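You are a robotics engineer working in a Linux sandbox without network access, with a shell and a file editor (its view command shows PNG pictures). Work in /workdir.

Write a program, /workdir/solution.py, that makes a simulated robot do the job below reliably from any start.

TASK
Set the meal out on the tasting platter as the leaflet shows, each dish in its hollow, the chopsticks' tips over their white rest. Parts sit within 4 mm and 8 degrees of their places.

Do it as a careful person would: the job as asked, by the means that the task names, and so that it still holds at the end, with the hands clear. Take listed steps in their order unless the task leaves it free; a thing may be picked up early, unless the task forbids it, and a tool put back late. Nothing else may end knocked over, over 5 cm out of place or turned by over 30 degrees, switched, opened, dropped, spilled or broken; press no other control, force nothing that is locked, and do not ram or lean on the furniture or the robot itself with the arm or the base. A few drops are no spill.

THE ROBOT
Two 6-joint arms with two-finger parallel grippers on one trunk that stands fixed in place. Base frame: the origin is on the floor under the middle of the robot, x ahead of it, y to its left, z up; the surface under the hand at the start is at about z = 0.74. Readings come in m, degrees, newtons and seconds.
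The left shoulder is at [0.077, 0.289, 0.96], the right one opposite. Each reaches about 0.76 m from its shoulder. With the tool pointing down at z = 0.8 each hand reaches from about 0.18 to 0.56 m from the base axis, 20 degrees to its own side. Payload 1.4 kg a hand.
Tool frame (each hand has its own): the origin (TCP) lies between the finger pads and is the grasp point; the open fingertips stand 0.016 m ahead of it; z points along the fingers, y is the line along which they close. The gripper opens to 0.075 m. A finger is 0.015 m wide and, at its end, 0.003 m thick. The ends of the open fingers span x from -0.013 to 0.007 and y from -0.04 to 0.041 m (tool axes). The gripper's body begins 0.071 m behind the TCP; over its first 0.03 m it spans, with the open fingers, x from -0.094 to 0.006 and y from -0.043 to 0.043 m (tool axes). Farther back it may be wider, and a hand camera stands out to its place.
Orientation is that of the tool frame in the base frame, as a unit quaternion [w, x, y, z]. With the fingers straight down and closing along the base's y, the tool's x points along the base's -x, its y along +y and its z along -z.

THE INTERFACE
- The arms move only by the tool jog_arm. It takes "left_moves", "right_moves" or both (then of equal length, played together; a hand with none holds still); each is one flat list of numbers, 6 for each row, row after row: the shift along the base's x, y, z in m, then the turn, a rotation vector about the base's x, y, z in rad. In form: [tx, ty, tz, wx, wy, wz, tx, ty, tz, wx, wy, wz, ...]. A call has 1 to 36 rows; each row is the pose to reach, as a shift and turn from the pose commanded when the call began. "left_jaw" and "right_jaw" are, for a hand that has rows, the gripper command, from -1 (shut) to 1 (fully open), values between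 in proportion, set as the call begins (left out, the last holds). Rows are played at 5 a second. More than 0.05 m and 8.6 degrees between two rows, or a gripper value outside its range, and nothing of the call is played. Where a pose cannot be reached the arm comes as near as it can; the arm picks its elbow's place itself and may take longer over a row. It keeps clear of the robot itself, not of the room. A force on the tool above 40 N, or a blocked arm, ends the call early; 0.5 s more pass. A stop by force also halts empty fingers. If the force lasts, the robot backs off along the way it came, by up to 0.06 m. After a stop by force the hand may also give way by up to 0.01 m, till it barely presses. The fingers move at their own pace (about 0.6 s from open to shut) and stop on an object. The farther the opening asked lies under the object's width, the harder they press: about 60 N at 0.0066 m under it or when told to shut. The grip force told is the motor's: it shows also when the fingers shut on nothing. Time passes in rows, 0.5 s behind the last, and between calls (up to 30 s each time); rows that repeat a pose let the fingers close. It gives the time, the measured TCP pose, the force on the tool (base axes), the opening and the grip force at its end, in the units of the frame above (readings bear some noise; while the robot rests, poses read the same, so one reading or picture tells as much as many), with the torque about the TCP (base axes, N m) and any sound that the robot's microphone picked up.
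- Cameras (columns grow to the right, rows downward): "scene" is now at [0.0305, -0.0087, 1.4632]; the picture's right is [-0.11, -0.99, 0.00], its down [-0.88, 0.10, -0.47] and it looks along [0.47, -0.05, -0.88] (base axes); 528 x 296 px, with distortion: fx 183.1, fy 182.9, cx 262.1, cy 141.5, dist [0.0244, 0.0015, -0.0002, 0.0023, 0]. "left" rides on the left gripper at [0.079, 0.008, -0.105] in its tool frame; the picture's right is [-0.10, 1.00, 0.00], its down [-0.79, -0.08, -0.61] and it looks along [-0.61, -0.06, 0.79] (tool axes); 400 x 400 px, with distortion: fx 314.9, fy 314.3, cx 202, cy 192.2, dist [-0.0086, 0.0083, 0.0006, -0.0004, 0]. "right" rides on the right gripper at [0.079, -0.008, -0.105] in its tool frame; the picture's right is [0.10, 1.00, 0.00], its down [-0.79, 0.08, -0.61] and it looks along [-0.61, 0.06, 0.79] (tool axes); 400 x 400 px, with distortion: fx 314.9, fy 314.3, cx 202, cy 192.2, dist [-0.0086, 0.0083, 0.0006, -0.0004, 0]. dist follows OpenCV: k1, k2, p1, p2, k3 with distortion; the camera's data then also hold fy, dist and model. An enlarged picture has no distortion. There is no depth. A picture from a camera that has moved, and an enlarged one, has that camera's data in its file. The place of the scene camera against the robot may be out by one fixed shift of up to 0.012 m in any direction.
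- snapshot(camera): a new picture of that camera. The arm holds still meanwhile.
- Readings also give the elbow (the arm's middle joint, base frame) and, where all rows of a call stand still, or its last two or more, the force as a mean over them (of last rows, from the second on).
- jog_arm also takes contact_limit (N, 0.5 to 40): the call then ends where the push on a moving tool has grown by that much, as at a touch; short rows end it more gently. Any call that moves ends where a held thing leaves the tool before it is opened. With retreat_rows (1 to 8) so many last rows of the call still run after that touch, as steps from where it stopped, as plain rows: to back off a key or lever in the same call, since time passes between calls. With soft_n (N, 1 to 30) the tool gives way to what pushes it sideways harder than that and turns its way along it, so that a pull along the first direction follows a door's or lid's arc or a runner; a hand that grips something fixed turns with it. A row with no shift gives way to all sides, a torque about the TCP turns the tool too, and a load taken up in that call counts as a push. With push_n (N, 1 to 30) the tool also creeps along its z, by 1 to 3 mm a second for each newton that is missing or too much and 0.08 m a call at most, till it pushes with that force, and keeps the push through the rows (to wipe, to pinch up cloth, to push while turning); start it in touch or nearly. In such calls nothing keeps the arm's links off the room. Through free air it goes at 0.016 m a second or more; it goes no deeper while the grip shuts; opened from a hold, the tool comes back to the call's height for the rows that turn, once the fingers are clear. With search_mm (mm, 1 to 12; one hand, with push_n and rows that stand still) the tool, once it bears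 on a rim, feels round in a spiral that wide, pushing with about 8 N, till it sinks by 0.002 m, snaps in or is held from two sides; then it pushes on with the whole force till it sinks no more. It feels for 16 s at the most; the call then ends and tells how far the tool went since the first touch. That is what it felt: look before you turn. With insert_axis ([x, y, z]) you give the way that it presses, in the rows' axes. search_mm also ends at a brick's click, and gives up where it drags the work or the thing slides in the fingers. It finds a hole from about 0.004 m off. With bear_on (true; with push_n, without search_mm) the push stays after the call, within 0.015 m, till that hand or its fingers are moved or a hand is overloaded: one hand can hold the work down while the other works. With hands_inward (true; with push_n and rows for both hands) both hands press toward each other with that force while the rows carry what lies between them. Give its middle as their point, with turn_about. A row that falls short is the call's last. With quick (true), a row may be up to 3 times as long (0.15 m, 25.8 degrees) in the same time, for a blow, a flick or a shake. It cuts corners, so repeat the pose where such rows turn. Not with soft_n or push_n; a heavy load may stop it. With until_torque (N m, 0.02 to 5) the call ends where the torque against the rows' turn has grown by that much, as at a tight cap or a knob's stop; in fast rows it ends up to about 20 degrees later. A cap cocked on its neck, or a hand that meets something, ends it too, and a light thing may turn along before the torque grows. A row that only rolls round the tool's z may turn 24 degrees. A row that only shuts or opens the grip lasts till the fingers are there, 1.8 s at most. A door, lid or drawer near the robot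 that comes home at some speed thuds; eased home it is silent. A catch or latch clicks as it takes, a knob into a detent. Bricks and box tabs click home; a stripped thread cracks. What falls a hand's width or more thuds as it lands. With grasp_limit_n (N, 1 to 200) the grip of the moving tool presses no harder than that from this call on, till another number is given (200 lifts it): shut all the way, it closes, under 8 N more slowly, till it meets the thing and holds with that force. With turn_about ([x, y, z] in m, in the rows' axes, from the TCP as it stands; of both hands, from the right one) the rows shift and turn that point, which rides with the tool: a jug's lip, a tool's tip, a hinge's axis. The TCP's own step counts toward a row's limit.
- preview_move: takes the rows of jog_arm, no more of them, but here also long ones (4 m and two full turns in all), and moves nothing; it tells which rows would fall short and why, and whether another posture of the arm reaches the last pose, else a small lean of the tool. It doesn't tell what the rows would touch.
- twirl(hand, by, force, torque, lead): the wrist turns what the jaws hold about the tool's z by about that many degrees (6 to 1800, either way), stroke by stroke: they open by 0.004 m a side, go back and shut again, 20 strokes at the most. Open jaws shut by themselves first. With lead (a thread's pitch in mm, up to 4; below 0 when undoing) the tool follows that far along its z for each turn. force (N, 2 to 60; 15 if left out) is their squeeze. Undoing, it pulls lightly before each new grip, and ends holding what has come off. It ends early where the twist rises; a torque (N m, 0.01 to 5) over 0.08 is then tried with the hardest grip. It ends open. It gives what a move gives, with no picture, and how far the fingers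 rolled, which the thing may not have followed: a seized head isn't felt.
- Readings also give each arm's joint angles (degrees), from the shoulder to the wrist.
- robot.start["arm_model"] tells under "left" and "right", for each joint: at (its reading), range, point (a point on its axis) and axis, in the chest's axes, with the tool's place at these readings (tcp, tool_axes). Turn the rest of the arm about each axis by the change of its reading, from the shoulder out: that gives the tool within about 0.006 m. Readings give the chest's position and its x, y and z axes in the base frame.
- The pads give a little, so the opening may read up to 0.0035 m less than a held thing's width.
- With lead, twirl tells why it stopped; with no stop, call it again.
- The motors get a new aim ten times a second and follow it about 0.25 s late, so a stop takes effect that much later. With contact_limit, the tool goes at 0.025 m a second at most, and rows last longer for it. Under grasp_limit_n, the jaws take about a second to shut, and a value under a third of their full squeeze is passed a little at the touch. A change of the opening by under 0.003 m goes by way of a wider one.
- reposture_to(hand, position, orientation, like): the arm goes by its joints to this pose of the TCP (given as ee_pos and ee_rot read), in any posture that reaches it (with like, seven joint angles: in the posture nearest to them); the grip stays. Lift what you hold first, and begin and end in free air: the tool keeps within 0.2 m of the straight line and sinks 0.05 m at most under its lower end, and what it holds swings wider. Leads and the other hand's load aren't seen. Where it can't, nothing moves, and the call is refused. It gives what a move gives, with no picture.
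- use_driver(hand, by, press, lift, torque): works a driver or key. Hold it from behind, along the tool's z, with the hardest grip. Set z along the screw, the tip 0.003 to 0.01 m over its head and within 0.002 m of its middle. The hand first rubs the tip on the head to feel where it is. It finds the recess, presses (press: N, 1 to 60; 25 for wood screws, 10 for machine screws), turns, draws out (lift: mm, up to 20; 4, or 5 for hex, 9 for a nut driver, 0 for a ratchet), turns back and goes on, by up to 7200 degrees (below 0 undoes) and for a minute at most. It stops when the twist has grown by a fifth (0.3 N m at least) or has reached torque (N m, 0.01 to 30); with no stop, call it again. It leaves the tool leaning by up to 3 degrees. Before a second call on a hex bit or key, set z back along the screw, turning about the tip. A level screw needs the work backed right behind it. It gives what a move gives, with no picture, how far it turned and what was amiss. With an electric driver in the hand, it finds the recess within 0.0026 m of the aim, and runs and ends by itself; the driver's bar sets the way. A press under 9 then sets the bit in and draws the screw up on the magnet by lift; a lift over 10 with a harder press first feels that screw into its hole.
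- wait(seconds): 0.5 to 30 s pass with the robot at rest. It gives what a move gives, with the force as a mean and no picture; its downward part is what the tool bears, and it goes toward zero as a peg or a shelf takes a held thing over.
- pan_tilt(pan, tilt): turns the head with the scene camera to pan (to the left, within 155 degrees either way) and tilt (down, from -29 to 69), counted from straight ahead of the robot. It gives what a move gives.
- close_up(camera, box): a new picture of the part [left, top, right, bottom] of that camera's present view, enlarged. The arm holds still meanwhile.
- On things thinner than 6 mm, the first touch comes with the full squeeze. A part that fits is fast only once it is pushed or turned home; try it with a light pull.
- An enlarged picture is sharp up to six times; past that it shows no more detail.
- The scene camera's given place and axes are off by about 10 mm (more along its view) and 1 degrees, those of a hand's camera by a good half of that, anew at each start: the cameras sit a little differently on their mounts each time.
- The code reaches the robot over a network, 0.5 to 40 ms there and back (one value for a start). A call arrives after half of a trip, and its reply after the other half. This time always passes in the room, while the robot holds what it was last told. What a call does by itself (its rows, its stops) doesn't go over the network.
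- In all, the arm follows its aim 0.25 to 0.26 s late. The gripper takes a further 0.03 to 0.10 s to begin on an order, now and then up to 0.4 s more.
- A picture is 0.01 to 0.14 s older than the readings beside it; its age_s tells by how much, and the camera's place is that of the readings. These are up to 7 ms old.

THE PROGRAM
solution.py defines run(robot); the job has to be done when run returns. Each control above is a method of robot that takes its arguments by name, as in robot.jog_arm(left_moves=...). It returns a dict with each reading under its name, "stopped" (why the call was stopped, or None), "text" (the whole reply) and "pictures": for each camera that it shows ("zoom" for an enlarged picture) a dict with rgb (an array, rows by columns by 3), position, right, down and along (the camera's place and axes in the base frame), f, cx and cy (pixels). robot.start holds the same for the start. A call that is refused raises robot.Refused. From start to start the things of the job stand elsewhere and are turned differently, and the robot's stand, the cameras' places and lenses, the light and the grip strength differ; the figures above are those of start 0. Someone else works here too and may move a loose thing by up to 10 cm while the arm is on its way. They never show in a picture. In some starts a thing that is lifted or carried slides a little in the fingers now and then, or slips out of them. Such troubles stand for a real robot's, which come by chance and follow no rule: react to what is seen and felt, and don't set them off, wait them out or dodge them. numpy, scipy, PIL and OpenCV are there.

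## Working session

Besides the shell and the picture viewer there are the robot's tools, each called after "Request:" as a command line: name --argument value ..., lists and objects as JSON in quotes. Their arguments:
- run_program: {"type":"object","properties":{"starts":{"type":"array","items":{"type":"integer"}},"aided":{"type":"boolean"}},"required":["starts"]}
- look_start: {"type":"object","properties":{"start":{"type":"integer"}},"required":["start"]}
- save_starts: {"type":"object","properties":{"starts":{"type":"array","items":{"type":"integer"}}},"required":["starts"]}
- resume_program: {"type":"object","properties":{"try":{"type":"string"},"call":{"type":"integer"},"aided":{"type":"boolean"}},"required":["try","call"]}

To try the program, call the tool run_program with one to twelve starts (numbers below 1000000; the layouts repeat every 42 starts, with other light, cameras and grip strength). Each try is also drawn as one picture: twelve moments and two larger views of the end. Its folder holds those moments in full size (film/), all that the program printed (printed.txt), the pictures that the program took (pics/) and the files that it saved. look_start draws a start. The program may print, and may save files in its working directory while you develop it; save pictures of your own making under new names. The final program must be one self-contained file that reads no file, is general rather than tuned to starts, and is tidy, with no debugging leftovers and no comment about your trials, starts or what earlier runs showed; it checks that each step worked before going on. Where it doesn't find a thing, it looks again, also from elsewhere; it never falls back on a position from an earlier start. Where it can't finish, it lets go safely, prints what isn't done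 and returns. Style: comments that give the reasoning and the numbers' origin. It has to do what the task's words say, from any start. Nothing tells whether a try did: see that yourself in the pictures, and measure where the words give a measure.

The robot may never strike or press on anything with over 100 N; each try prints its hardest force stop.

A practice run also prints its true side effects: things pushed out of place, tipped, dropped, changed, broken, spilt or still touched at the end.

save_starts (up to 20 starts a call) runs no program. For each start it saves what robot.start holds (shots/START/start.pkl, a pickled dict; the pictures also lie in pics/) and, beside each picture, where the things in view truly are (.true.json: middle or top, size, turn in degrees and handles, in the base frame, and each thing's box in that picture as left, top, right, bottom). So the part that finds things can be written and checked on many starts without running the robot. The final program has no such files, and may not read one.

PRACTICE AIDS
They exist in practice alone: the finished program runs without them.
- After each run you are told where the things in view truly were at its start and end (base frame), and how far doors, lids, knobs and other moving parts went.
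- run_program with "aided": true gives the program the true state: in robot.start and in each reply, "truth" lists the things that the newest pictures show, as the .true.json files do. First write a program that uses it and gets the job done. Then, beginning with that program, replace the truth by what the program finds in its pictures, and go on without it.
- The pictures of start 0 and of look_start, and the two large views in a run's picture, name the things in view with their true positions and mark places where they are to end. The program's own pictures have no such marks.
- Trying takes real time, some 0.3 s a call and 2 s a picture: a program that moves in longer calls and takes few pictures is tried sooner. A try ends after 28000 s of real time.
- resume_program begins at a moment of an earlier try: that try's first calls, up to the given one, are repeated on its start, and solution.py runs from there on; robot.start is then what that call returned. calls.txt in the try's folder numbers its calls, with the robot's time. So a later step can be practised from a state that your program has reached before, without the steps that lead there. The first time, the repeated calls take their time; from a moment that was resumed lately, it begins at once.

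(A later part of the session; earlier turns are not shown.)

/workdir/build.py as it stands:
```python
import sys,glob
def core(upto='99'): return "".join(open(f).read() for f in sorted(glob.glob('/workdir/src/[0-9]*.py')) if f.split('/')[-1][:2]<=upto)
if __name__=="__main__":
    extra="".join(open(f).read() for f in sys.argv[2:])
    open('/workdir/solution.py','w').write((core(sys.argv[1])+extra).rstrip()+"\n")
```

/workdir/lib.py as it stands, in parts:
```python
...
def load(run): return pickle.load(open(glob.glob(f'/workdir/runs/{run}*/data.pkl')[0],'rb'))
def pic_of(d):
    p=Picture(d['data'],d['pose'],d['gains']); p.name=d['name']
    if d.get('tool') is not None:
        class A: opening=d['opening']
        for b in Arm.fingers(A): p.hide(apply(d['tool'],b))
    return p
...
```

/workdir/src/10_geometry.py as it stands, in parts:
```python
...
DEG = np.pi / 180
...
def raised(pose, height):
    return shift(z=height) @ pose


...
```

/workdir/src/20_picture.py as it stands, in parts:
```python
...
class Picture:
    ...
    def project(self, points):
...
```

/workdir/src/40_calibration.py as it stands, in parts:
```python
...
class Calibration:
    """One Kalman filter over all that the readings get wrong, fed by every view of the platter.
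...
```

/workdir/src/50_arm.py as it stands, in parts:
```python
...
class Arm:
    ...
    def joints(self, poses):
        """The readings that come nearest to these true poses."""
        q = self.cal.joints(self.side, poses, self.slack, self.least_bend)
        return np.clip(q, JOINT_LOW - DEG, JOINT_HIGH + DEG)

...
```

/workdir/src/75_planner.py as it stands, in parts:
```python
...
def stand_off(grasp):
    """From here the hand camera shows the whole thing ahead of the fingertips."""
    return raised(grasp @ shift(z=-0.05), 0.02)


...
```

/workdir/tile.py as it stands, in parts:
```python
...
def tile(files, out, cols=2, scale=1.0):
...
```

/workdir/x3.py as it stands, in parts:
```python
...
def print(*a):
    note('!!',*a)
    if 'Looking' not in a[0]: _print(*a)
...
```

```bash
cd /workdir; cat x3.py xinj2.py xrec.py; cat show2.sh; cat ed.py; ls runs | tail -8; cat fl.py t23.py
```

```text
NAMES={'nori':SUSHI['nori'],'cucumber':SUSHI['cucumber'],'sesame':SUSHI['sesame'],'lasagne':LASAGNE,'peanut':POT,'mint':ROLL,'small':COOKIE,'red':STICK}
def kind_of(t): return REST if t['name']=='chopstick rest' else NAMES.get(t['name'].split()[0]) if 'tray' not in t['name'] else None
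LOG=open('log.txt','w'); DATA=[]; G={}
def fm(x): return '['+' '.join('%.1f'%v for v in x)+']' if isinstance(x,np.ndarray) else '%.2f'%x if isinstance(x,float) else x
_print=print
def note(*a): _print(len(G['r'].log),*map(fm,a),file=LOG,flush=True)
def print(*a):
    note('!!',*a)
    if 'Looking' not in a[0]: _print(*a)
def truth(n=1): return list({(t['name'],tuple(t['centre'])):t for c in G['r'].log[-n:] for t in c[2].get('truth',[])}.values())
def keep(tag,pic,thing=None,arm=None,guess=None,tr=None,**k):
    j=G['j']; data=dict(rgb=np.uint8(np.clip(np.round(pic.raw),0,255)),f=pic.focal[0],fy=pic.focal[1],cx=pic.centre[0],cy=pic.centre[1],dist=pic.distortion)
    DATA.append(dict(tag=tag,call=len(G['r'].log),data=data,pose=pic.pose,name=pic.name,gains=j.eyes.gains[pic.name],kind=thing and thing.kind.name,guess=guess,tool=arm and arm.pose,opening=arm and arm.opening,truth=tr or truth(),platter=j.cal.platter(),things=[(t.kind.name,t.pose) for t in j.world.things],fixtures=list(j.world.fixtures),calx=j.cal.x.copy(),spots=j.world.free_spots,**k))
def rel(p,T):
    """a true point, moved by the error of the platter's estimate"""
    pl=[t for t in T if t['name']=='tasting platter']
    if pl: G['pl']=np.array(pl[0]['centre'][:2])
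    return p+np.r_[G['j'].cal.platter()[:2,3]-G['pl'],0] if 'pl' in G else p
def err(thing,T):
    c=[t for t in T if kind_of(t) and kind_of(t).name==thing.kind.name]
    if not c: return np.zeros(0),0
    t=min(c,key=lambda t:np.linalg.norm(t['centre']-thing.middle)); return (thing.middle-rel(np.array(t['centre']),T))*1e3,t['tilt']
def wrapm(cls,name):
    def deco(f):
        old=getattr(cls,name); setattr(cls,name,lambda s,*a,**k:f(old,s,*a,**k))
    return deco
@wrapm(Arm,'read')
def _(old,s,reply): old(s,reply); s.reply=reply
_ft=fit_thing
def fit_thing(*a): f=_ft(*a); G['fits'].append(f); return f
G['fits']=[]
@wrapm(Sight,'look')
def _(old,s,arm):
    G['pic']=p=old(s,arm); G['fits']=[]
    if s.astray: note('astray')
    return p
@wrapm(Sight,'read_table')
def _(old,s,pano,close):
    T=truth(8); old(s,pano,close); keep('pano',pano,tr=T); keep('close',close,tr=T); j=G['j']; out=[]
    for t in s.world.things:
        e,tilt=err(t,T)
        if np.linalg.norm(e)>(2.2 if s.on_platter(t.pose) else 7) : out+=[t.kind.name[:6],e,tilt]
    if not s.world.complete(): out+=['MISSING']+[k.name for ks in SEARCH_ORDER for k in ks if s.world.missing(k)]
    if out and all(a.calibrated for a in j.arms.values()): note('survey',*out)
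    if 'last' in G:
        part=G.pop('last'); goal=(j.cal.platter()@part.place@part.kind.middle)[:3]; c=[t for t in s.world.things if t.kind is part.kind]; tt=[t for t in T if kind_of(t) is part.kind]
        if c:
            t=min(c,key=lambda t:np.linalg.norm(t.middle-goal)); o=j.offset(t,part.place)
            if tt: x=min(tt,key=lambda x:np.linalg.norm(x['centre']-goal)); note('  =>','seen',(t.middle-goal)*1e3,'%.0fd'%(o[1]/DEG),'true',(rel(np.array(x['centre']),T)-goal)*1e3,'tilt',x['tilt'])
            else: note('  =>','seen',(t.middle-goal)*1e3,'%.0fd'%(o[1]/DEG))
@wrapm(Sight,'look_round')
def _(old,s,arm):
    n=len(s.world.things); old(s,arm); keep('round',G['pic'],None,arm); note('round',*[x for t in s.world.things[n:] for x in (t.kind.name,err(t,truth())[0])])
@wrapm(Sight,'locate')
def _(old,s,thing,arm,sigma,**k):
    g=thing.pose
    try: old(s,thing,arm,sigma,**k)
    finally: keep('locate',G['pic'],thing,arm,g,sigma=sigma); note(' loc',G['fits'][-1].share,err(thing,truth())[0])
@wrapm(Sight,'in_hand')
def _(old,s,thing,arm,hold):
    h,sl=old(s,thing,arm,hold); keep('held',G['pic'],thing,arm,arm.pose@inv(hold)); e,tilt=err(thing,truth())
    note(' held',*[f.share for f in G['fits']],'d',((inv(h)-inv(hold))@thing.kind.middle)[:3]*1e3,'e',e,tilt,'SLID'*sl); return h,sl
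@wrapm(Planner,'choose')
def _(old,s,thing,goal):
    r=old(s,thing,goal); note('---',thing.kind.name,thing.pose[:2,3]*100,float(r[0]),r[1],'' if r[2] is None else 'tilt %.0f'%(180-tilt_of(thing.pose@r[2])/DEG)); return r
@wrapm(Job,'take')
def _(old,s,arm,thing,hold):
    DATA.append(dict(tag='take',call=len(G['r'].log),kind=thing.kind.name,pose=thing.pose,hold=hold,side=arm.side)); old(s,arm,thing,hold)
@wrapm(Job,'put')
def _(old,s,arm,thing,place):
    if not any(place is p for _,p in PLACES): note(' RELAY/BACK',(s.cal.platter()@place)[:3,3]*100)
    G['place']=place; return old(s,arm,thing,place)
@wrapm(Job,'let_go')
def _(old,s,arm,thing):
    note(' down',((arm.pose@inv(s.hold)-s.cal.platter()@G['place'])@thing.kind.middle)[:3]*1e3,'F',float(arm.reply[arm.side+'_force'][2]),'tilt %.0f'%(180-tilt_of(arm.pose)/DEG)); old(s,arm,thing)
@wrapm(Job,'move')
def _(old,s,thing,part):
    old(s,thing,part); G['last']=part
@wrapm(Job,'back_off')
def _(old,s,arm,thing,origin):
    note(' back_off open',float(arm.opening*1e3),arm.pose[:3,3]*100); old(s,arm,thing,origin)
_faw=fit_any_way
def fit_any_way(kind,pics,point):
    s,pose=_faw(kind,pics,point); e,tilt=err(Thing(kind,pose),truth(6)); note('--- EXAM',kind.name,point[:2]*100,len(pics),float(s),e,'tilt %.0f true'%(tilt_of(pose)/DEG),tilt); G['exam']=(s,pose)
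    c=[t for t in truth(6) if kind_of(t) is kind]
    if c: DATA.append(dict(tag='fall',kind=kind.name,true=min(c,key=lambda t:np.linalg.norm(t['centre']-point)),point=point,call=len(G['r'].log),views=G['views'][-len(pics):]))
    return s,pose
@wrapm(Job,'examine')
def _(old,s,thing):
    G['views']=[]; G['ex']=True
    if thing.guessed: note('--- GUESSED',thing.kind.name,*err(thing,truth(8)))
    try: old(s,thing)
    finally: G['ex']=False
@wrapm(Sight,'look')
def _(old,s,arm):
    p=old(s,arm)
    if G.get('ex'): keep('view',p,None,arm); G['views'].append(DATA.pop())
    return p
@wrapm(Planner,'righting')
def _(old,s,thing):
    r=cost,side,hold,spot=old(s,thing)
    e=lambda T:Rotation.from_matrix((T@turn('y',np.pi))[:3,:3]).as_euler('ZXY')[1:]*(1,-1)/DEG
    if side:
        pose=s.puts(side,thing,hold[None],spot)[1][0]; note('--- RIGHT',float(cost),side,e(thing.pose@hold),e(pose@hold),'left %.0f'%(tilt_of(pose@thing.kind.shape.pose)/DEG))
    return r
def run(robot):
    import traceback
    G['r']=robot=Rec(robot); G['j']=job=Job(robot)
    try: job.run()
    except Exception: note(traceback.format_exc()); _print(traceback.format_exc()[-300:])
    finally:
        for i,c in enumerate(robot.log):
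            for line in c[2]['text'].split('\n'):
                if any(w in line for w in('leant','stopped','sound','slid','heard','short','clear of')): _print('CALL',i+1,line[:160],file=LOG)
        LOG.flush(); pickle.dump(DATA,open('data.pkl','wb')); pickle.dump([(n,k,{a:b for a,b in o.items() if a not in('pictures','truth')}) for n,k,o in robot.log],open('calls.pkl','wb'))
# practice only: drop things in many ways and record how they look
RNG=np.random.default_rng()
def drop(job,thing,others,tilted=0.75):
    """take a thing and let it fall somewhere; True if done"""
    goal=[job.cal.platter()@p for k,p in PLACES if k is thing.kind][0]
    cost,side,hold=job.planner.choose(thing,goal)
    if not np.isfinite(cost): return False
    arm=job.use(side); thing.touched=True; origin=thing.pose
    try:
        job.take(arm,thing,hold)
        P=job.cal.platter()
        for _ in range(3000):
            mode=RNG.integers(4); u=RNG.uniform(-1,1,2)
            if mode<2: u[RNG.integers(2)]=RNG.choice([-1,1])
            T,h=(P,PLATTER_HALF) if mode in(0,2) else job.sight.trays[side=='right']
            p=(T@(*(u*h*(1.5 if mode==3 else 1)+RNG.normal(0,0.006,2)),0,1))[:3]
            if p[0]<0.3 or p[0]>P[0,3]+0.1 or min(np.linalg.norm(p[:2]-o[:2]) for o in others)<NEAR: continue
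            pitch,lean=(RNG.uniform(-70,95),0) if thing.kind is not ROLL and RNG.random()<0.5 else (0,RNG.choice([-1,1])*RNG.uniform(65,85))
            if not tilted: pitch,lean=(np.pi-tilt_of(job.hold))/DEG*np.sign(-job.hold[2,0]),0
            pose=shift(p[0],p[1],TABLE+RNG.uniform(0.06,0.08))@pointing(bearing_of(side,p)+RNG.uniform(-100,100)*DEG,pitch*DEG,lean*DEG)
            if tilted and tilt_of(pose@inv(job.hold))<65*DEG: continue
            q=job.cal.joints(side,np.array([pose,raised(pose,0.04)]))
            if joint_margin(q).min()>5*DEG and body_room(side,q).min()>0.015 and clearance(hand_at(pose,FULL_OPENING),job.world.blocks(thing))>0.012: break
        else: raise Trouble('no drop pose')
        job.travel(arm,pose,thing); note('!! INJECT',thing.kind.name,p*100,float(pitch),float(lean)); job.hold=None
        arm.jaw(FULL_OPENING); arm.line(raised(arm.pose,0.03),0.3)
        if lean: job.travel(arm,shift(*arm.pose[:3,3])@pointing(bearing_of(side,p),20*DEG))
        return True
    except Trouble as t:
        note('!! drop failed',str(t)); job.back_off(arm,thing,origin); return False
NEAR=0.05
CHANCE={ROLL:1,REST:1,LASAGNE:0.5,POT:0.5,COOKIE:0.4,STICK:0}
@wrapm(Job,'move')
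def _(old,s,thing,part):
    if part.tries==0 and thing.kind not in s.shaken and RNG.random()<CHANCE.get(thing.kind,0.4):
        part.tries+=1; part.suspect=True; s.shaken.insert(0,thing.kind)
        drop(s,thing,[t.middle for t in s.world.things if t is not thing],True); raise Trouble('injected')
    old(s,thing,part)
import pickle
np.set_printoptions(precision=2,suppress=True,linewidth=200)
class Rec:
    """records every call"""
    def __init__(s,r): s.r=r; s.start=r.start; s.Refused=r.Refused; s.log=[]
    def __getattr__(s,n):
        def f(**k):
            o=getattr(s.r,n)(**k); s.log.append((n,k,o)); return o
        return f
for d in runs/$1*; do echo "== $d"; grep -E "EXAM|RIGHT|GUESS|!!|CALL|Error|MISSING|round" $d/log.txt | grep -v "injected" | sed -E 's/ sushi//g; s/\b0\././g; s/--- //; s/!! //; s/Looking again: //; s/\.0\b//g; s/(INJECT [a-z ]+).*/\1/' | awk '/INJECT|Not done|meal/{printf "\n"} {printf "%s | ", $0}' | sed -E 's/([0-9]+ round \| )+/round.. /g' | cut -c1-${2:-700}; echo; done
def edit(path,*pairs):
    import glob
    path=glob.glob('/workdir/src/%s*'%path)[0] if path[:2].isdigit() else path
    s=open(path).read()
    for old,new in pairs:
        if isinstance(old,tuple):
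            i=s.index(old[0]); old=s[i:(s.index(old[1],i) if old[1] else len(s))]
        assert s.count(old)==1,(path,old,s.count(old))
        s=s.replace(old,new)
    open(path,'w').write(s)
045_start1
045_start11
045_start4
045_start8
046_start1
046_start11
046_start4
046_start8
from lib import *
KINDS={k.name:k for k,_ in PLACES}
def pic_of(d):
    p=Picture(d['data'],d['pose'],d['gains']); p.name=d['name']
    p.hide(PLATE_POINTS)
    if d['tool'] is not None:
        a=Arm.__new__(Arm); a.opening=d['opening']
        for b in a.fingers(): p.hide(apply(d['tool'],b))
    return p
def falls(pat='044'):
    out=[]
    for f in sorted(glob.glob(f'runs/{pat}*/data.pkl')):
        for d in pickle.load(open(f,'rb')):
            if d['tag']=='fall': d['views']=[]; d['run']=f.split('/')[1]; out.append(d)
            if d['tag']=='exam': out[-1]['views'].append(d)
    return out
if __name__=='__main__':
    F=falls(); pickle.dump(F,open('my/falls.pkl','wb'))
    from tile import tile
    ims=[]
    for i,f in enumerate(F):
        if f['true']['tilt']>25:
            for v in f['views'][:1]+f['views'][-1:]:
                p=pic_of(v); c=p.project(np.array(f['true']['centre']))
                im=cv2.getRectSubPix(v['data']['rgb'],(130,130),tuple(map(float,c))); cv2.putText(im,f"{i} {f['true']['tilt']}",(2,12),0,0.4,(255,255,0)); ims.append(im)
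    print(len(F),[len(f['views']) for f in F]); tile(ims,'my/t1.png',10,1)
from fl import *
import time
from multiprocessing import Pool
cv2.setNumThreads(1)
F=pickle.load(open('my/falls.pkl','rb'))
def one(i):
    f=F[i]; k=KINDS[f['kind']]; t=f['true']; c=np.array(t['centre']); pics=[pic_of(v) for v in f['views']]; d=f['views'][-1]
    cal=Calibration(); cal.x=d['calx']; cal.platter=lambda x=None:d['platter']; w=World(cal); w.fixtures=d['fixtures']; w.free_spots=d['spots']
    w.things=[o for o in (Thing(KINDS[n],p) for n,p in d['things']) if np.linalg.norm(o.middle-c)>0.025]
    th=Thing(k,shift(*(c-k.middle[:3]+np.random.default_rng(i).normal(0,0.007,3))),True); w.things.append(th)
    s=Sight.__new__(Sight); s.world=w; s.let_downs=[]; got=[]
    import lib; old=lib.fit_any_way; lib.fit_any_way=lambda *a:got.append(old(*a)) or got[-1]
    try: s.examine(th,pics)
    except Trouble as e: return f'{i} {e} {got[0][0]}'
    finally: lib.fit_any_way=old
    tl=tilt_of(got[0][1])/DEG; out=f"{i} {k.name[:6]} true {t['tilt']} got {tl:.0f} sh {got[0][0]:.2f}"+' WRONG'*int(abs(tl-t['tilt'])>8)
    if th.kind is k: return out if abs(tl-t['tilt'])>5 else None
    t0=time.time(); pl=Planner(cal,w); cost,side,hold,spot=pl.righting(th)
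    if side is None: return out+' NO PLAN'
    pose=pl.puts(side,th,hold[None],spot)[1][0]
    def e(T): return (Rotation.from_matrix((T@turn('y',np.pi))[:3,:3]).as_euler('ZXY')[1:]*(1,-1)/DEG).round().astype(int)
    return out+f' cost {cost:.1f} {side} pick {e(th.pose@hold)} put {e(pose@hold)} left {tilt_of(pose@th.kind.shape.pose)/DEG:.0f} way {np.linalg.norm(spot[:3,3]-c):.2f} {time.time()-t0:.0f}s'
if __name__=='__main__':
    with Pool(2) as P:
        for r in P.imap(one,eval(sys.argv[1]) if len(sys.argv)>1 else range(len(F))):
            if r: print(r)
```

```bash
cd /workdir; sh show2.sh 046 900; cat lib.py tile.py
```

```text
== runs/046_start1

76 INJECT lasagne  | 89 survey MISSING lasagne | 89 GUESSED lasagne [3.9 5.9 -18] 74 | 98 EXAM lasagne [32 30.8] 4 .74 [1 .2 -4.3] tilt 71 true 74 | 98 RIGHT 2.69 left [ -40] [-3.1 16.4] left 14 | 147 EXAM lasagne [25 22.6] 2 .95 [.4  2.2] tilt 3 true 0 | 
254 INJECT summer roll  | 277 EXAM summer roll [47.9 -8.9] 4 .97 [-.5 .2 -.2] tilt 5 true 0 | 
318 INJECT nori  | 332 survey MISSING nori | 341 EXAM nori [30.8 47.6] 4 .85 [.9 -.7 -3.5] tilt 1 true 0 | 367 survey MISSING nori | 367 GUESSED nori [.5 -5.8 -7.5] 28 | 376 EXAM nori [46.4 26.4] 4 .93 [-.2 -1.3 -1.8] tilt 27 true 28 | 376 RIGHT 2.89 left [ 10] [ -3.1] left 14 | 411 EXAM nori [28.4 27] 3 .92 [.8 -1.4 -1.6] tilt 3 true 0 | 
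456 INJECT cucumber  | 477 EXAM cucumber [24.3 37.6] 3 .91 [.1 -.7 -1] tilt 2 true 0 | 513 EXAM cucumber [58.8 41.1] 4 .91 [1.8 -.1 -2.1] tilt 1 true 0 | 
580 INJECT sesame  | 603 EXAM sesame [46.1 41.1] 4 .81 [-.1 -1 -1.5] tilt 3 true 0 | 
642 INJECT white rest  | 664 EXAM white rest [44.1 40.9] 4 .83 [-.2 -.8 -3.7] tilt 80 true 90 | 664 RIGHT 6.02 left [ 28] [.2 -35.9] left 16 | 710 EXAM white rest [44.9 49.8] 4 .80 [-.2 -1.3 -1.8] tilt 10 true 0 | 710 RIGHT 3.18 left [ -15] [-.2 -4.6] left 0 | 716 the white rest is not where it was | 736 EXAM white rest [44.9 49.8] 4 .80 [-.3 -1.4 -1.5] tilt 11 true 0 | 736 RIGHT 3.96 left [ -15] [.1 -17.3] left 9 | 772 EXAM white rest [38.7 49.6] 4 .94 [-.4 -1.1 -2.9] tilt 4 true 0 | 
855 The meal is set out. | 

== runs/046_start11

75 INJECT sauce pot  | 99 EXAM sauce pot [33.4 15.5] 4 .84 [.4 -.8 -.9] tilt 75 true 75 | 99 RIGHT 4.61 left [ -40] [ 20] left 15 | 139 EXAM sauce pot [25.5 17.2] 2 .97 [1.2 1 -.2] tilt 5 true 0 | 
181 INJECT lasagne  | 203 EXAM lasagne [41.4 -19.9] 4 .92 [-1.8 2.2 -2.1] tilt 87 true 87 | 203 RIGHT 3.59 right [ 40] [-.3 -21.7] left 25 | 244 EXAM lasagne [29.1 -14.2] 4 .96 [-.2 1.2 .2] tilt 1 true 0 | 
284 INJECT cookie  | 307 EXAM cookie [37.4 -30.3] 4 .94 [.4 2.1 -.3] tilt 1 true 0 | 
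346 INJECT summer roll  | 369 EXAM summer roll [38.6 -21.4] 4 .99 [-.3 2 -.3] tilt 10 true 0 | 369 RIGHT 4.94 right [ 10] [ 10] left 10 | 404 EXAM summer roll [28.5 -27.2] 3 1.00 [- 1.7 -.6] tilt 0 true 0 | 453 EXAM summer roll [40.3 -8] 4 .98 [-.6 .5 -] tilt 3 true 0 | 531 EXAM nori [68 41.4] 4 .97 [.9 -1.8 -.5] tilt 2 true 0 | 
626 INJECT sesame  | 648 EXAM sesame [55.2 50] 4 .85 [1.2 -.6 -1.5] tilt 2 true 0 | 687 EXAM sesame [38.2 40.5] 4 .95 [1.7 .6 -1.6] tilt 88 true 90 | 687 RIGHT 3.69 left [ 44] [ -18.1] left 25 | 725 EXAM sesame [31.4 46.3] 4 .90 [1.6 -.8 -1] tilt 1 true 0 | 
767 INJECT white rest  | 790 EXAM white rest [56.6 27.1] 4 1.00 [-.3 - -1.7] tilt 136 true 138 | 790 RIGHT 7.79 left [ ] [ -21.9] left 114 | 827 EXAM white rest [32 21.1] 4 .86 [1.1 .2 -2.2] tilt 91 true 90 | 827 RIGHT 5.18 right [- -40] [- 34.8] left 16 | 836 the hand does not get over the white rest | 859 EXAM white rest [31.9 21.1] 4 .82 [1.1 .2 -2] tilt 92 true 90 | 859 RIGHT 5.36 right [ -40] [- 35.8] left 16 | 869 the hand does not get over the white rest | 892 EXAM white rest [31.9 20.5] 4 .82 [.9  -1.9] tilt 93 true 90 | 892 RIGHT 5.43 right [ -40] [ 36.5] left 16 | 902 the hand does not get over the white rest | 925 EXAM white rest [31.9 21.1] 4 .82 [1.1 .2 -2] tilt 92 true 90 | 925 RIGHT 5.36 right [ -40] [- 35.7] left 16 | 935 the hand does not get over the white rest | 958 EXAM white rest [31.9 21.1] 4 .85 [1.2 .2 -2.3] tilt 91 true 90 | 958 RIGHT 5.19 right [ -40] [- 34.6] l
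1145 Not done: white rest, chopstick, chopstick | CALL 831 right hand out of reach, approached as far as the arm can: row 17 (row 17: the arm would meet the robot's body; short by .01 m and 2 degrees) | CALL 837 right hand out of reach, approached as far as the arm can: row 2 (row 2: the arm can't take that pose from this posture; short by .009 m and 2 degrees) | CALL 838 right hand out of reach, approached as far as the arm can: row 4 (row 4: joint 4 at its end (1 is at the shoulder); short by .009 m and 3 degrees) | CALL 863 right hand out of reach, approached as far as the arm can: row 17 (row 17: the arm would meet the robot's body; short by .012 m and 2 degrees) | CALL 870 right hand out of reach, approached as far as the arm can: row 2 (row 2: the arm can't take that pose from this posture; short by .01 m and 2 degrees) | CALL 871 right hand out of reach, approached as far as the a

== runs/046_start4

138 INJECT summer roll  | 191 EXAM summer roll [56.7 -55.6] 4 .99 [-.1 1.3 .9] tilt 175 true 180 | 191 the summer roll is out of reach | 211 EXAM summer roll [56.7 -55.6] 4 .98 [.1 1.2 .3] tilt 179 true 180 | 211 the summer roll is out of reach | 231 EXAM summer roll [56.7 -55.6] 4 1.00 [.1 1.7 .2] tilt 172 true 180 | 231 the summer roll is out of reach | 251 EXAM summer roll [56.7 -55.6] 4 1.00 [.1 1.2 ] tilt 178 true 180 | 251 the summer roll is out of reach | 262 survey MISSING summer roll | 262 GUESSED summer roll [-2.9 32.6 ] 180 | 271 EXAM summer roll [56.4 -52.4] 4 .99 [-.1 1.5 -.1] tilt 177 true 180 | 271 the summer roll is out of reach | 282 survey MISSING summer roll | 282 GUESSED summer roll [-2.9 32.6 ] 180 | 291 EXAM summer roll [56.4 -52.4] 4 .99 [.3 1.2 -.2] tilt 177 true 180 | 291 the summer roll is out of reach | 302 survey MISSING summer roll | 302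 GUESSED summer roll [
606 INJECT white rest  | 620 survey white  [-167.8 -332.9 -9] 11 MISSING summer roll | 629 EXAM white rest [24.6 -67.8] 4 .51 [-173.1 -351.3 -17.8] tilt 33 true 11 | 635 the white rest is not where it was | 646 survey MISSING summer roll | 655 EXAM white rest [41.8 -34.7] 4 .97 [.9 .5 -.6] tilt 12 true 11 | 655 RIGHT 2.94 right [ -15] [ -15] left 12 | 686 survey MISSING summer roll | 695 EXAM white rest [35.2 -33.6] 4 .93 [.3 1 ] tilt 1 true 0 | 722 survey MISSING summer roll | 749 survey MISSING summer roll | 776 survey MISSING summer roll | 
776 Not done: summer roll | 

== runs/046_start8

75 INJECT sauce pot  | 
104 INJECT lasagne  | 117 survey sauce  [5 -.5 -9.5] 48 MISSING lasagne | 117 GUESSED lasagne [4.3 4.8 -13] 108 | 126 EXAM lasagne [37.4 -23.9] 4 .83 [.5 1.9 -.9] tilt 109 true 108 | 126 RIGHT 5.56 right [ -40] [.3 35.7] left 34 | 162 EXAM lasagne [25.5 -21.8] 2 .96 [.9 -.3 .7] tilt 1 true 0 | 207 EXAM sauce pot [54.4 -20.6] 4 .81 [-.3 .2 -1.4] tilt 47 true 48 | 207 RIGHT 11.61 right [ 20] [-20.1 20] left 27 | 218 the fingers did not close on the sauce pot | 239 EXAM sauce pot [54.9 -20.5] 4 .80 [.3 -.2 -1.8] tilt 48 true 49 | 239 RIGHT 15.31 right [ 35] [-21.8 35] left 27 | 251 the fingers did not close on the sauce pot | 262 survey MISSING sauce pot | 262 GUESSED sauce pot [-8 .5 -9.5] 49 | 271 EXAM sauce pot [54 -20.4] 4 .79 [-.7  -1.5] tilt 49 true 49 | 271 RIGHT 16.03 right [ 20] [-22 20] left 27 | 281 the fingers did not close on the sauce pot | 293 survey MISSING sauce pot | 293 G
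579 INJECT summer roll  | 593 survey summer [6.1 -2.2 -7] 13 MISSING sauce pot | 602 EXAM summer roll [47.3 -44.1] 4 .98 [1.8 1.8 -1.5] tilt 11 true 13 | 602 RIGHT 3.03 right [ 10] [-3.9 .1] left 0 | 630 survey MISSING summer roll sauce pot | 630 GUESSED summer roll [10.7 -3.5 ] 0 | 639 EXAM summer roll [29.6 -43.6] 4 .96 [2.5 1.2 -1.2] tilt 6 true 0 | 666 survey MISSING sauce pot | 692 survey MISSING sauce pot | 719 survey MISSING sauce pot | 746 survey MISSING sauce pot | 756 survey MISSING sauce pot | 761 EXAM cucumber [24.6 40.7] 2 .94 [-2.1 -3.1 -1.7] tilt 2 true 0 | 791 survey MISSING sauce pot | 
803 INJECT sesame  | 817 survey MISSING sauce pot | 847 survey MISSING sauce pot | 856 EXAM sesame [36.3 37.7] 4 .88 [-1.8 -3 -3.1] tilt 18 true 19 | 856 RIGHT 1.84 left [ 10] [ 6] left 14 | 884 survey MISSING sauce pot | 893 EXAM sesame [32 43.3] 4 .89 [-2 -3.2 -1.8] tilt 2 true 0 | 922 survey MISSING sauce pot | 
933 INJECT white rest  | 947 survey MISSING sauce pot | 956 EXAM white rest [40.2 -38.1] 4 .93 [1.5 2 -1.8] tilt 87 true 90 | 956 RIGHT 4.51 right [ 40] [ -30.6] left 16 | 986 survey MISSING sauce pot | 995 EXAM white rest [28.9 -43.2] 4 .93 [3 1.3 -1.3] tilt 0 true 0 | 1022 survey MISSING sauce pot | 1049 survey MISSING sauce pot | 1056 the hand does not get over the chopstick | 1067 survey MISSING sauce pot | 1092 survey MISSING sauce pot | 1122 survey MISSING sauce pot | 
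1122 Not done: sauce pot | 

import sys,pickle,glob,numpy as np,cv2
from build import core
exec(core('89'))
from tile import tile
from dbg import *
np.set_printoptions(precision=2,suppress=True,linewidth=200)
def load(run): return pickle.load(open(glob.glob(f'/workdir/runs/{run}*/data.pkl')[0],'rb'))
def pic_of(d):
    p=Picture(d['data'],d['pose'],d['gains']); p.name=d['name']
    if d.get('tool') is not None:
        class A: opening=d['opening']
        for b in Arm.fingers(A): p.hide(apply(d['tool'],b))
    return p
KINDS={k.name:k for k in [*SUSHI.values(),LASAGNE,POT,COOKIE,ROLL,REST,STICK]}
NAMES={'nori':SUSHI['nori'],'cucumber':SUSHI['cucumber'],'sesame':SUSHI['sesame'],'lasagne':LASAGNE,'peanut':POT,'mint':ROLL,'small':COOKIE,'red':STICK}
def kind_of(t): return REST if t['name']=='chopstick rest' else NAMES.get(t['name'].split()[0]) if 'tray' not in t['name'] else None
def true_pose(d):
    k=KINDS[d['kind']]; g=d['guess']; c=[t for t in d['truth'] if kind_of(t) is k]
    if not c: return None
    mid=(g@[0,0,k.height/2,1])[:3]; t=min(c,key=lambda t:np.linalg.norm(t['centre']-mid))
    yaw=yaw_of(g)+(0 if k.round else wrap(t['yaw']*DEG-yaw_of(g),2*np.pi/len(k.turns)))
    return upright(*t['centre'][:2],t['centre'][2]-k.height/2+(0.0005 if round(k.height*1e3)%2 else 0),yaw)
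def crop(p,pose,k,size=400,margin=1.25,lines=(),gain=1.5):
    px=p.project(apply(pose,k.hull)); c=(px.min(0)+px.max(0))/2; r=np.ptp(px,axis=0).max()/2*margin
    s=size/(2*r); M=np.array([[s,0,size/2-s*c[0]],[0,s,size/2-s*c[1]]])
    im=cv2.warpAffine(p.raw,M,(size,size),flags=cv2.INTER_CUBIC); im=np.uint8(np.clip(im*gain,0,255))
    for pts,col in lines:
        for q in (pts if pts.shape[-1]==2 else p.project(pts))@M[:,:2].T+M[:,2]:
            if np.abs(q).max()<5000: cv2.circle(im,tuple(int(v) for v in np.round(q)),1,col,-1)
    return im
import sys, cv2, numpy as np
def tile(files, out, cols=2, scale=1.0):
    ims=[cv2.imread(f) if isinstance(f,str) else (np.ascontiguousarray(f[...,::-1]) if f.ndim==3 else f) for f in files]
    ims=[cv2.resize(i,None,fx=scale,fy=scale,interpolation=cv2.INTER_CUBIC if scale>1 else cv2.INTER_AREA) if scale!=1 else i for i in ims]
    h=max(i.shape[0] for i in ims); w=max(i.shape[1] for i in ims)
    rows=(len(ims)+cols-1)//cols
    o=np.zeros((rows*h,cols*w,3),np.uint8)
    for k,i in enumerate(ims):
        if i.ndim==2: i=cv2.cvtColor(i,cv2.COLOR_GRAY2BGR)
        o[(k//cols)*h:(k//cols)*h+i.shape[0],(k%cols)*w:(k%cols)*w+i.shape[1]]=i
    cv2.imwrite(out,o)
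if __name__=="__main__":
    tile(sys.argv[4:],sys.argv[1],int(sys.argv[2]),float(sys.argv[3]))
```

```bash
cd /workdir; awk '$1>=200 && $1<=300' runs/046_start8/log.txt | cut -c1-160 | head -40
cat > t24.py <<'E'
from lib import *
run,calls=sys.argv[1],eval(sys.argv[2])
D=load(run); ims=[]
for f in D:
    if f['tag']=='fall' and f['call'] in calls:
        print(f['kind'],f['true'])
        for v in f['views']:
            p=pic_of(v); c=p.project(np.array(f['true']['centre']))
            ims.append(cv2.getRectSubPix(v['data']['rgb'],(200,200),tuple(map(float,c))))
tile(ims,'my/t1.png',4,1.5)
E
python3 t24.py 046_start8 "[207]"
```

```text
207 --- EXAM sauce pot [54.4 -20.6] 4 0.81 [-0.3 0.2 -1.4] tilt 47 true 48
207 --- RIGHT 11.61 right [0.0 20.0] [-20.1 20.0] left 27
210  loc 0.84 [-0.5 0.3 1.9]
212  loc 0.84 [-0.1 0.3 1.6]
217  back_off open 71.60 [53.9 -20.3 78.4]
218 !! Looking again: the fingers did not close on the sauce pot
230 survey sauce  [6.7 -0.9 -9.5] 49
239 --- EXAM sauce pot [54.9 -20.5] 4 0.80 [0.3 -0.2 -1.8] tilt 48 true 49
239 --- RIGHT 15.31 right [0.0 35.0] [-21.8 35.0] left 27
242  loc 0.76 [-0.1 -0.1 1.7]
244  loc 0.74 [-0.1 -0.3 1.7]
250  back_off open 71.70 [54.2 -20.2 78.9]
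251 !! Looking again: the fingers did not close on the sauce pot
262 survey MISSING sauce pot
262 --- GUESSED sauce pot [-8.0 0.5 -9.5] 49
271 --- EXAM sauce pot [54.0 -20.4] 4 0.79 [-0.7 0.0 -1.5] tilt 49 true 49
271 --- RIGHT 16.03 right [0.0 20.0] [-22.0 20.0] left 27
274  loc 0.84 [-0.3 0.3 1.8]
276  loc 0.79 [-0.3 0.2 1.6]
280  back_off open 71.40 [54.8 -20.2 78.7]
281 !! Looking again: the fingers did not close on the sauce pot
293 survey MISSING sauce pot
293 --- GUESSED sauce pot [-7.0 0.5 -9.5] 48
sauce pot {'name': 'peanut sauce pot', 'centre': [0.536, -0.207, 0.766], 'size': [0.055, 0.055, 0.033], 'yaw': -4.0, 'tilt': 48, 'foot_top_z': [0.73, 0.801]}
```

View /workdir/my/t1.png

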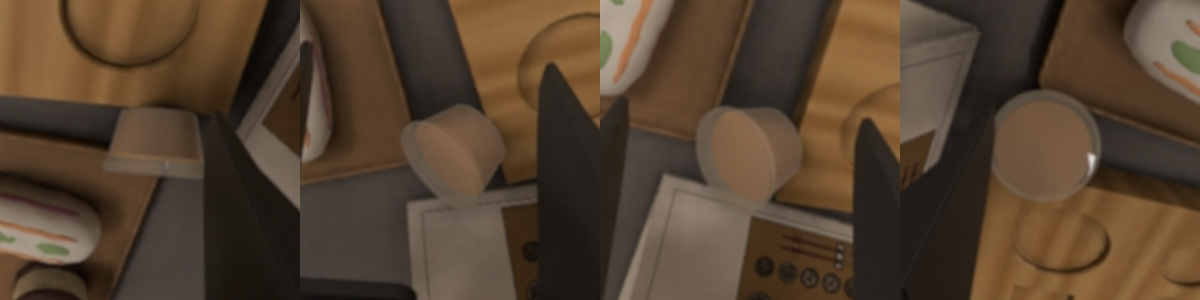

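```bash
cd /workdir; awk '$1>=786 && $1<=905' runs/046_start11/log.txt | cut -c1-160 | head -40; grep -E "EXAM|RIGHT|!!" runs/046_start11/log.txt | tail -14 | cut -c1-140; grep -n "failures" solution.py
```

```text
790 --- EXAM white rest [56.6 27.1] 4 1.00 [-0.3 -0.0 -1.7] tilt 136 true 138
790 --- RIGHT 7.79 left [0.0 0.0] [0.0 -21.9] left 114
793  loc 0.98 [-0.3 -1.2 -0.7]
795  loc 0.94 [-0.1 -0.2 -1.2]
800  held 0.88 0.88 d [0.5 0.0 0.2] e [0.3 -1.1 -1.7] 135 
800  RELAY/BACK [32.0 20.8 74.0]
804  held 1.00 1.00 d [0.5 -0.0 0.3] e [1.0 0.5 0.1] 112 
806  down [-0.3 0.4 -1.5] F 2.40 tilt 22
818   => seen [-80.7 106.4 -19.0] 89d true [-82.6 103.0 -22.0] tilt 90
827 --- EXAM white rest [32.0 21.1] 4 0.86 [1.1 0.2 -2.2] tilt 91 true 90
827 --- RIGHT 5.18 right [-0.0 -40.0] [-0.0 34.8] left 16
832  loc 0.75 [1.0 -0.1 -1.1]
834  loc 1.00 [-0.2 -0.1 -0.5]
835  back_off open 68.80 [34.1 17.6 78.3]
836 !! Looking again: the hand does not get over the white rest
859 --- EXAM white rest [31.9 21.1] 4 0.82 [1.1 0.2 -2.0] tilt 92 true 90
859 --- RIGHT 5.36 right [0.0 -40.0] [-0.0 35.8] left 16
864  loc 0.73 [1.0 -0.1 -0.9]
867  loc 1.00 [-0.9 0.8 -0.7]
868  back_off open 68.80 [34.2 17.6 78.3]
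869 !! Looking again: the hand does not get over the white rest
892 --- EXAM white rest [31.9 20.5] 4 0.82 [0.9 0.0 -1.9] tilt 93 true 90
892 --- RIGHT 5.43 right [0.0 -40.0] [0.0 36.5] left 16
897  loc 0.72 [1.4 -0.0 -0.8]
900  loc 0.96 [-0.8 -0.1 -0.5]
901  back_off open 68.80 [34.4 17.5 78.2]
902 !! Looking again: the hand does not get over the white rest
1000 !! Looking again: the hand does not get over the white rest
1023 --- EXAM white rest [31.9 21.1] 4 0.82 [1.1 0.2 -2.4] tilt 91 true 90
1023 --- RIGHT 5.26 right [0.0 -40.0] [-0.0 34.7] left 16
1032 !! Looking again: the hand does not get over the white rest
1055 --- EXAM white rest [31.9 20.5] 4 0.83 [0.9 -0.1 -1.9] tilt 92 true 90
1055 --- RIGHT 5.29 right [0.0 -40.0] [0.0 35.7] left 16
1065 !! Looking again: the hand does not get over the white rest
1088 --- EXAM white rest [31.9 21.1] 4 0.83 [0.9 0.3 -1.8] tilt 93 true 90
1088 --- RIGHT 5.55 right [0.0 -40.0] [0.0 37.0] left 16
1098 !! Looking again: the hand does not get over the white rest
1121 --- EXAM white rest [31.9 21.1] 4 0.83 [1.0 0.2 -2.0] tilt 93 true 90
1121 --- RIGHT 5.54 right [0.0 -40.0] [-0.0 36.8] left 16
1131 !! Looking again: the hand does not get over the white rest
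1145 !! Not done: white rest, chopstick, chopstick
1195:        self.failures = []                # arms and tool poses with which a try went wrong
1213:            for pose in (pose for there, pose in self.failures if there == side):
2074:        self.planner.failures.append((arm.side, arm.pose))
```

```bash
cd /workdir; cat > t25.py <<'E'
from lib import *
D=load('046_start11')
C=pickle.load(open('runs/046_start11/calls.pkl','rb'))
for d in D:
    if d['tag']=='take' and d['call']==827 or d['tag']=='take' and 826<d['call']<835: t=d
    if d['tag']=='locate' and d['call']==834: l=d
cal=Calibration(); cal.x=l['calx']
g=t['pose']@t['hold']; print(t['side'],g, cal.joints('right',np.array([g,raised(g,0.03),stand_off(g)]))/DEG); print(l['guess'],l['tool'])
for i in range(827,838):
    n,k,o=C[i]; print(i+1,n,len(k.get('right_moves',[]))//6,o.get('right_ee_pos'),o.get('right_joint angles'),[x for x in o['text'].split('\n') if 'reach' in x])
E
python3 t25.py
```

```text
right [[ 0.77 -0.01  0.64  0.31]
 [-0.01 -1.   -0.01  0.21]
 [ 0.64  0.   -0.77  0.76]
 [ 0.    0.    0.    1.  ]] [[  78.83   73.84   51.38   46.32   38.85 -101.2 ]
 [  78.76   70.14   51.74   49.6    38.84 -101.28]
 [  82.23   66.61   51.91   55.72   39.27  -96.9 ]]
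[[ 1.    0.02  0.    0.32]
 [-0.02  1.   -0.    0.21]
 [-0.    0.    1.    0.74]
 [ 0.    0.    0.    1.  ]] [[ 0.78 -0.16  0.61  0.34]
 [-0.13 -0.99 -0.1   0.18]
 [ 0.62  0.   -0.79  0.78]
 [ 0.    0.    0.    1.  ]]
828 jog_arm 0 [0.1431, -0.4887, 1.0114] [-65.3, -11.3, 0.0, 106.7, 76.9, 91.8, 2.1] []
829 jog_arm 2 [0.1432, -0.4887, 1.0114] [-65.3, -11.3, 0.0, 106.8, 76.9, 91.8, 2.1] []
830 jog_arm 25 [0.4471, -0.2298, 0.9018] [21.4, 47.5, 0.0, 61.6, 84.1, 105.4, -48.8] []
831 jog_arm 25 [0.3042, 0.1784, 0.8313] [77.7, 67.4, 0.0, 48.3, 61.9, 127.7, -91.6] ["right hand out of reach, approached as far as the arm can: row 17 (row 17: the arm would meet the robot's body; short by 0.01 m and 2.0 degrees)"]
832 snapshot 0 None None []
833 jog_arm 8 [0.3348, 0.1759, 0.785] [74.4, 73.4, 0.0, 46.9, 55.3, 127.6, -95.5] []
834 snapshot 0 None None []
835 jog_arm 15 [0.333, 0.1737, 0.7886] [74.6, 72.8, 0.0, 47.8, 55.5, 128.4, -94.6] []
836 jog_arm 10 [0.3718, 0.1418, 0.8379] [69.3, 71.5, 0.0, 38.1, 69.8, 127.0, -90.4] []
837 jog_arm 24 [0.4121, 0.1106, 0.8614] [63.5, 77.1, 0.0, 20.5, 82.6, 125.0, -86.2] ["right hand out of reach, approached as far as the arm can: row 2 (row 2: the arm can't take that pose from this posture; short by 0.009 m and 2.0 degrees)"]
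838 jog_arm 24 [0.3633, 0.0542, 0.8608] [65.1, 69.4, 0.0, 37.7, 87.6, 124.8, -59.0] ['right hand out of reach, approached as far as the arm can: row 4 (row 4: joint 4 at its end (1 is at the shoulder); short by 0.009 m and 3.0 degrees)']
```

```bash
cd /workdir; grep -c "would meet" runs/0[34]*/log.txt | grep -v ":0"; grep -h "would meet" runs/0[34]*/log.txt | sed -E 's/CALL ([0-9]+).*\(row/\1/' | head -30; cat > t25.py <<'E'
import pickle,glob
for f in sorted(glob.glob('runs/0[34]*/calls.pkl')):
    C=pickle.load(open(f,'rb')); t=0
    for i,(n,k,o) in enumerate(C):
        if 'would meet' in o['text']:
            rows=len(k.get('right_moves',k.get('left_moves',[])))//6
            print(f.split('/')[1],i+1,rows,round(o['t']-t,1),o['stopped'],[x[-95:] for x in o['text'].split('\n') if 'reach' in x])
        t=o.get('t',t)
E
python3 t25.py | tail -30
```

```text
runs/046_start11/log.txt:10
831 17: the arm would meet the robot's body; short by 0.01 m and 2.0 degrees)
863 17: the arm would meet the robot's body; short by 0.012 m and 2.0 degrees)
896 17: the arm would meet the robot's body; short by 0.013 m and 2.0 degrees)
929 17: the arm would meet the robot's body; short by 0.012 m and 2.0 degrees)
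962 17: the arm would meet the robot's body; short by 0.01 m and 2.0 degrees)
994 17: the arm would meet the robot's body; short by 0.012 m and 2.0 degrees)
1027 17: the arm would meet the robot's body; short by 0.009 m and 2.0 degrees)
1059 17: the arm would meet the robot's body; short by 0.013 m and 2.0 degrees)
1092 17: the arm would meet the robot's body; short by 0.01 m and 2.0 degrees)
1125 17: the arm would meet the robot's body; short by 0.012 m and 2.0 degrees)
046_start11 831 25 4.0 None [" arm can: row 17 (row 17: the arm would meet the robot's body; short by 0.01 m and 2.0 degrees)"]
046_start11 863 25 3.9 None ["arm can: row 17 (row 17: the arm would meet the robot's body; short by 0.012 m and 2.0 degrees)"]
046_start11 896 25 4.0 None ["arm can: row 17 (row 17: the arm would meet the robot's body; short by 0.013 m and 2.0 degrees)"]
046_start11 929 25 3.9 None ["arm can: row 17 (row 17: the arm would meet the robot's body; short by 0.012 m and 2.0 degrees)"]
046_start11 962 25 3.9 None [" arm can: row 17 (row 17: the arm would meet the robot's body; short by 0.01 m and 2.0 degrees)"]
046_start11 994 25 3.9 None ["arm can: row 17 (row 17: the arm would meet the robot's body; short by 0.012 m and 2.0 degrees)"]
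046_start11 1027 25 3.9 None ["arm can: row 17 (row 17: the arm would meet the robot's body; short by 0.009 m and 2.0 degrees)"]
046_start11 1059 25 4.0 None ["arm can: row 17 (row 17: the arm would meet the robot's body; short by 0.013 m and 2.0 degrees)"]
046_start11 1092 25 4.0 None [" arm can: row 17 (row 17: the arm would meet the robot's body; short by 0.01 m and 2.0 degrees)"]
046_start11 1125 25 3.9 None ["arm can: row 17 (row 17: the arm would meet the robot's body; short by 0.012 m and 2.0 degrees)"]
```

```bash
cd /workdir; cat > t25.py <<'E'
import pickle,glob,numpy as np
out=[]
for f in sorted(glob.glob('runs/0[34]*/calls.pkl')):
    C=pickle.load(open(f,'rb'))
    try:
        l=max(-o['left_joint angles'][0] for n,k,o in C if 'left_joint angles' in o); r=max(o['right_joint angles'][0] for n,k,o in C if 'right_joint angles' in o)
        out.append((max(l,r),f.split('/')[1]))
    except Exception as e: pass
print(len(out),sorted(out)[::-1][:14])
E
python3 t25.py
```

```text
18 [(77.7, '046_start11'), (74.7, '040_start41'), (70.5, '040_start83'), (70.4, '032_start41'), (62.2, '046_start4'), (59.9, '044_start7'), (52.8, '044_start12'), (49.8, '040_start25'), (49.1, '044_start10'), (49.0, '046_start1'), (49.0, '045_start11'), (49.0, '045_start1'), (48.8, '044_start0'), (47.8, '044_start5')]
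```

```bash
cd /workdir; cat > t25.py <<'E'
from lib import *
C=pickle.load(open('runs/046_start8/calls.pkl','rb'))
for i in [*range(212,217),*range(246,250),*range(277,280)]:
    n,k,o=C[i]; print(i+1,n,len(k.get('right_moves',[]))//6,o.get('right_ee_pos'),o.get('right_opening'),o.get('right_force'))
E
python3 t25.py
```

```text
213 jog_arm 2 [0.5316, -0.2073, 0.8221] 0.0731 [-5.7, -1.7, 0.0]
214 jog_arm 8 [0.5329, -0.2066, 0.7844] 0.0731 [-0.5, 1.1, 1.1]
215 jog_arm 3 [0.5328, -0.2066, 0.7798] 0.0731 [1.7, -0.3, 1.7]
216 jog_arm 7 [0.5358, -0.2048, 0.783] 0.0448 [-2.1, 0.6, 1.4]
217 jog_arm 4 [0.5365, -0.2042, 0.7833] 0.0716 [0.6, 0.1, 0.1]
247 jog_arm 3 [0.5315, -0.2077, 0.7793] 0.0718 [-1.0, 0.8, 2.4]
248 jog_arm 3 [0.5324, -0.208, 0.7802] 0.0718 [5.6, 2.1, -2.3]
249 jog_arm 7 [0.5395, -0.2041, 0.7856] 0.0409 [-4.2, -1.2, 1.6]
250 jog_arm 4 [0.541, -0.2035, 0.787] 0.0717 [-1.9, 0.0, 0.0]
278 jog_arm 5 [0.5413, -0.2078, 0.7801] 0.0705 [0.8, 2.0, 1.4]
279 jog_arm 7 [0.5457, -0.2048, 0.7863] 0.0416 [-4.5, -0.9, 3.2]
280 jog_arm 4 [0.5457, -0.2043, 0.7867] 0.0714 [-0.9, -0.6, 0.3]
```

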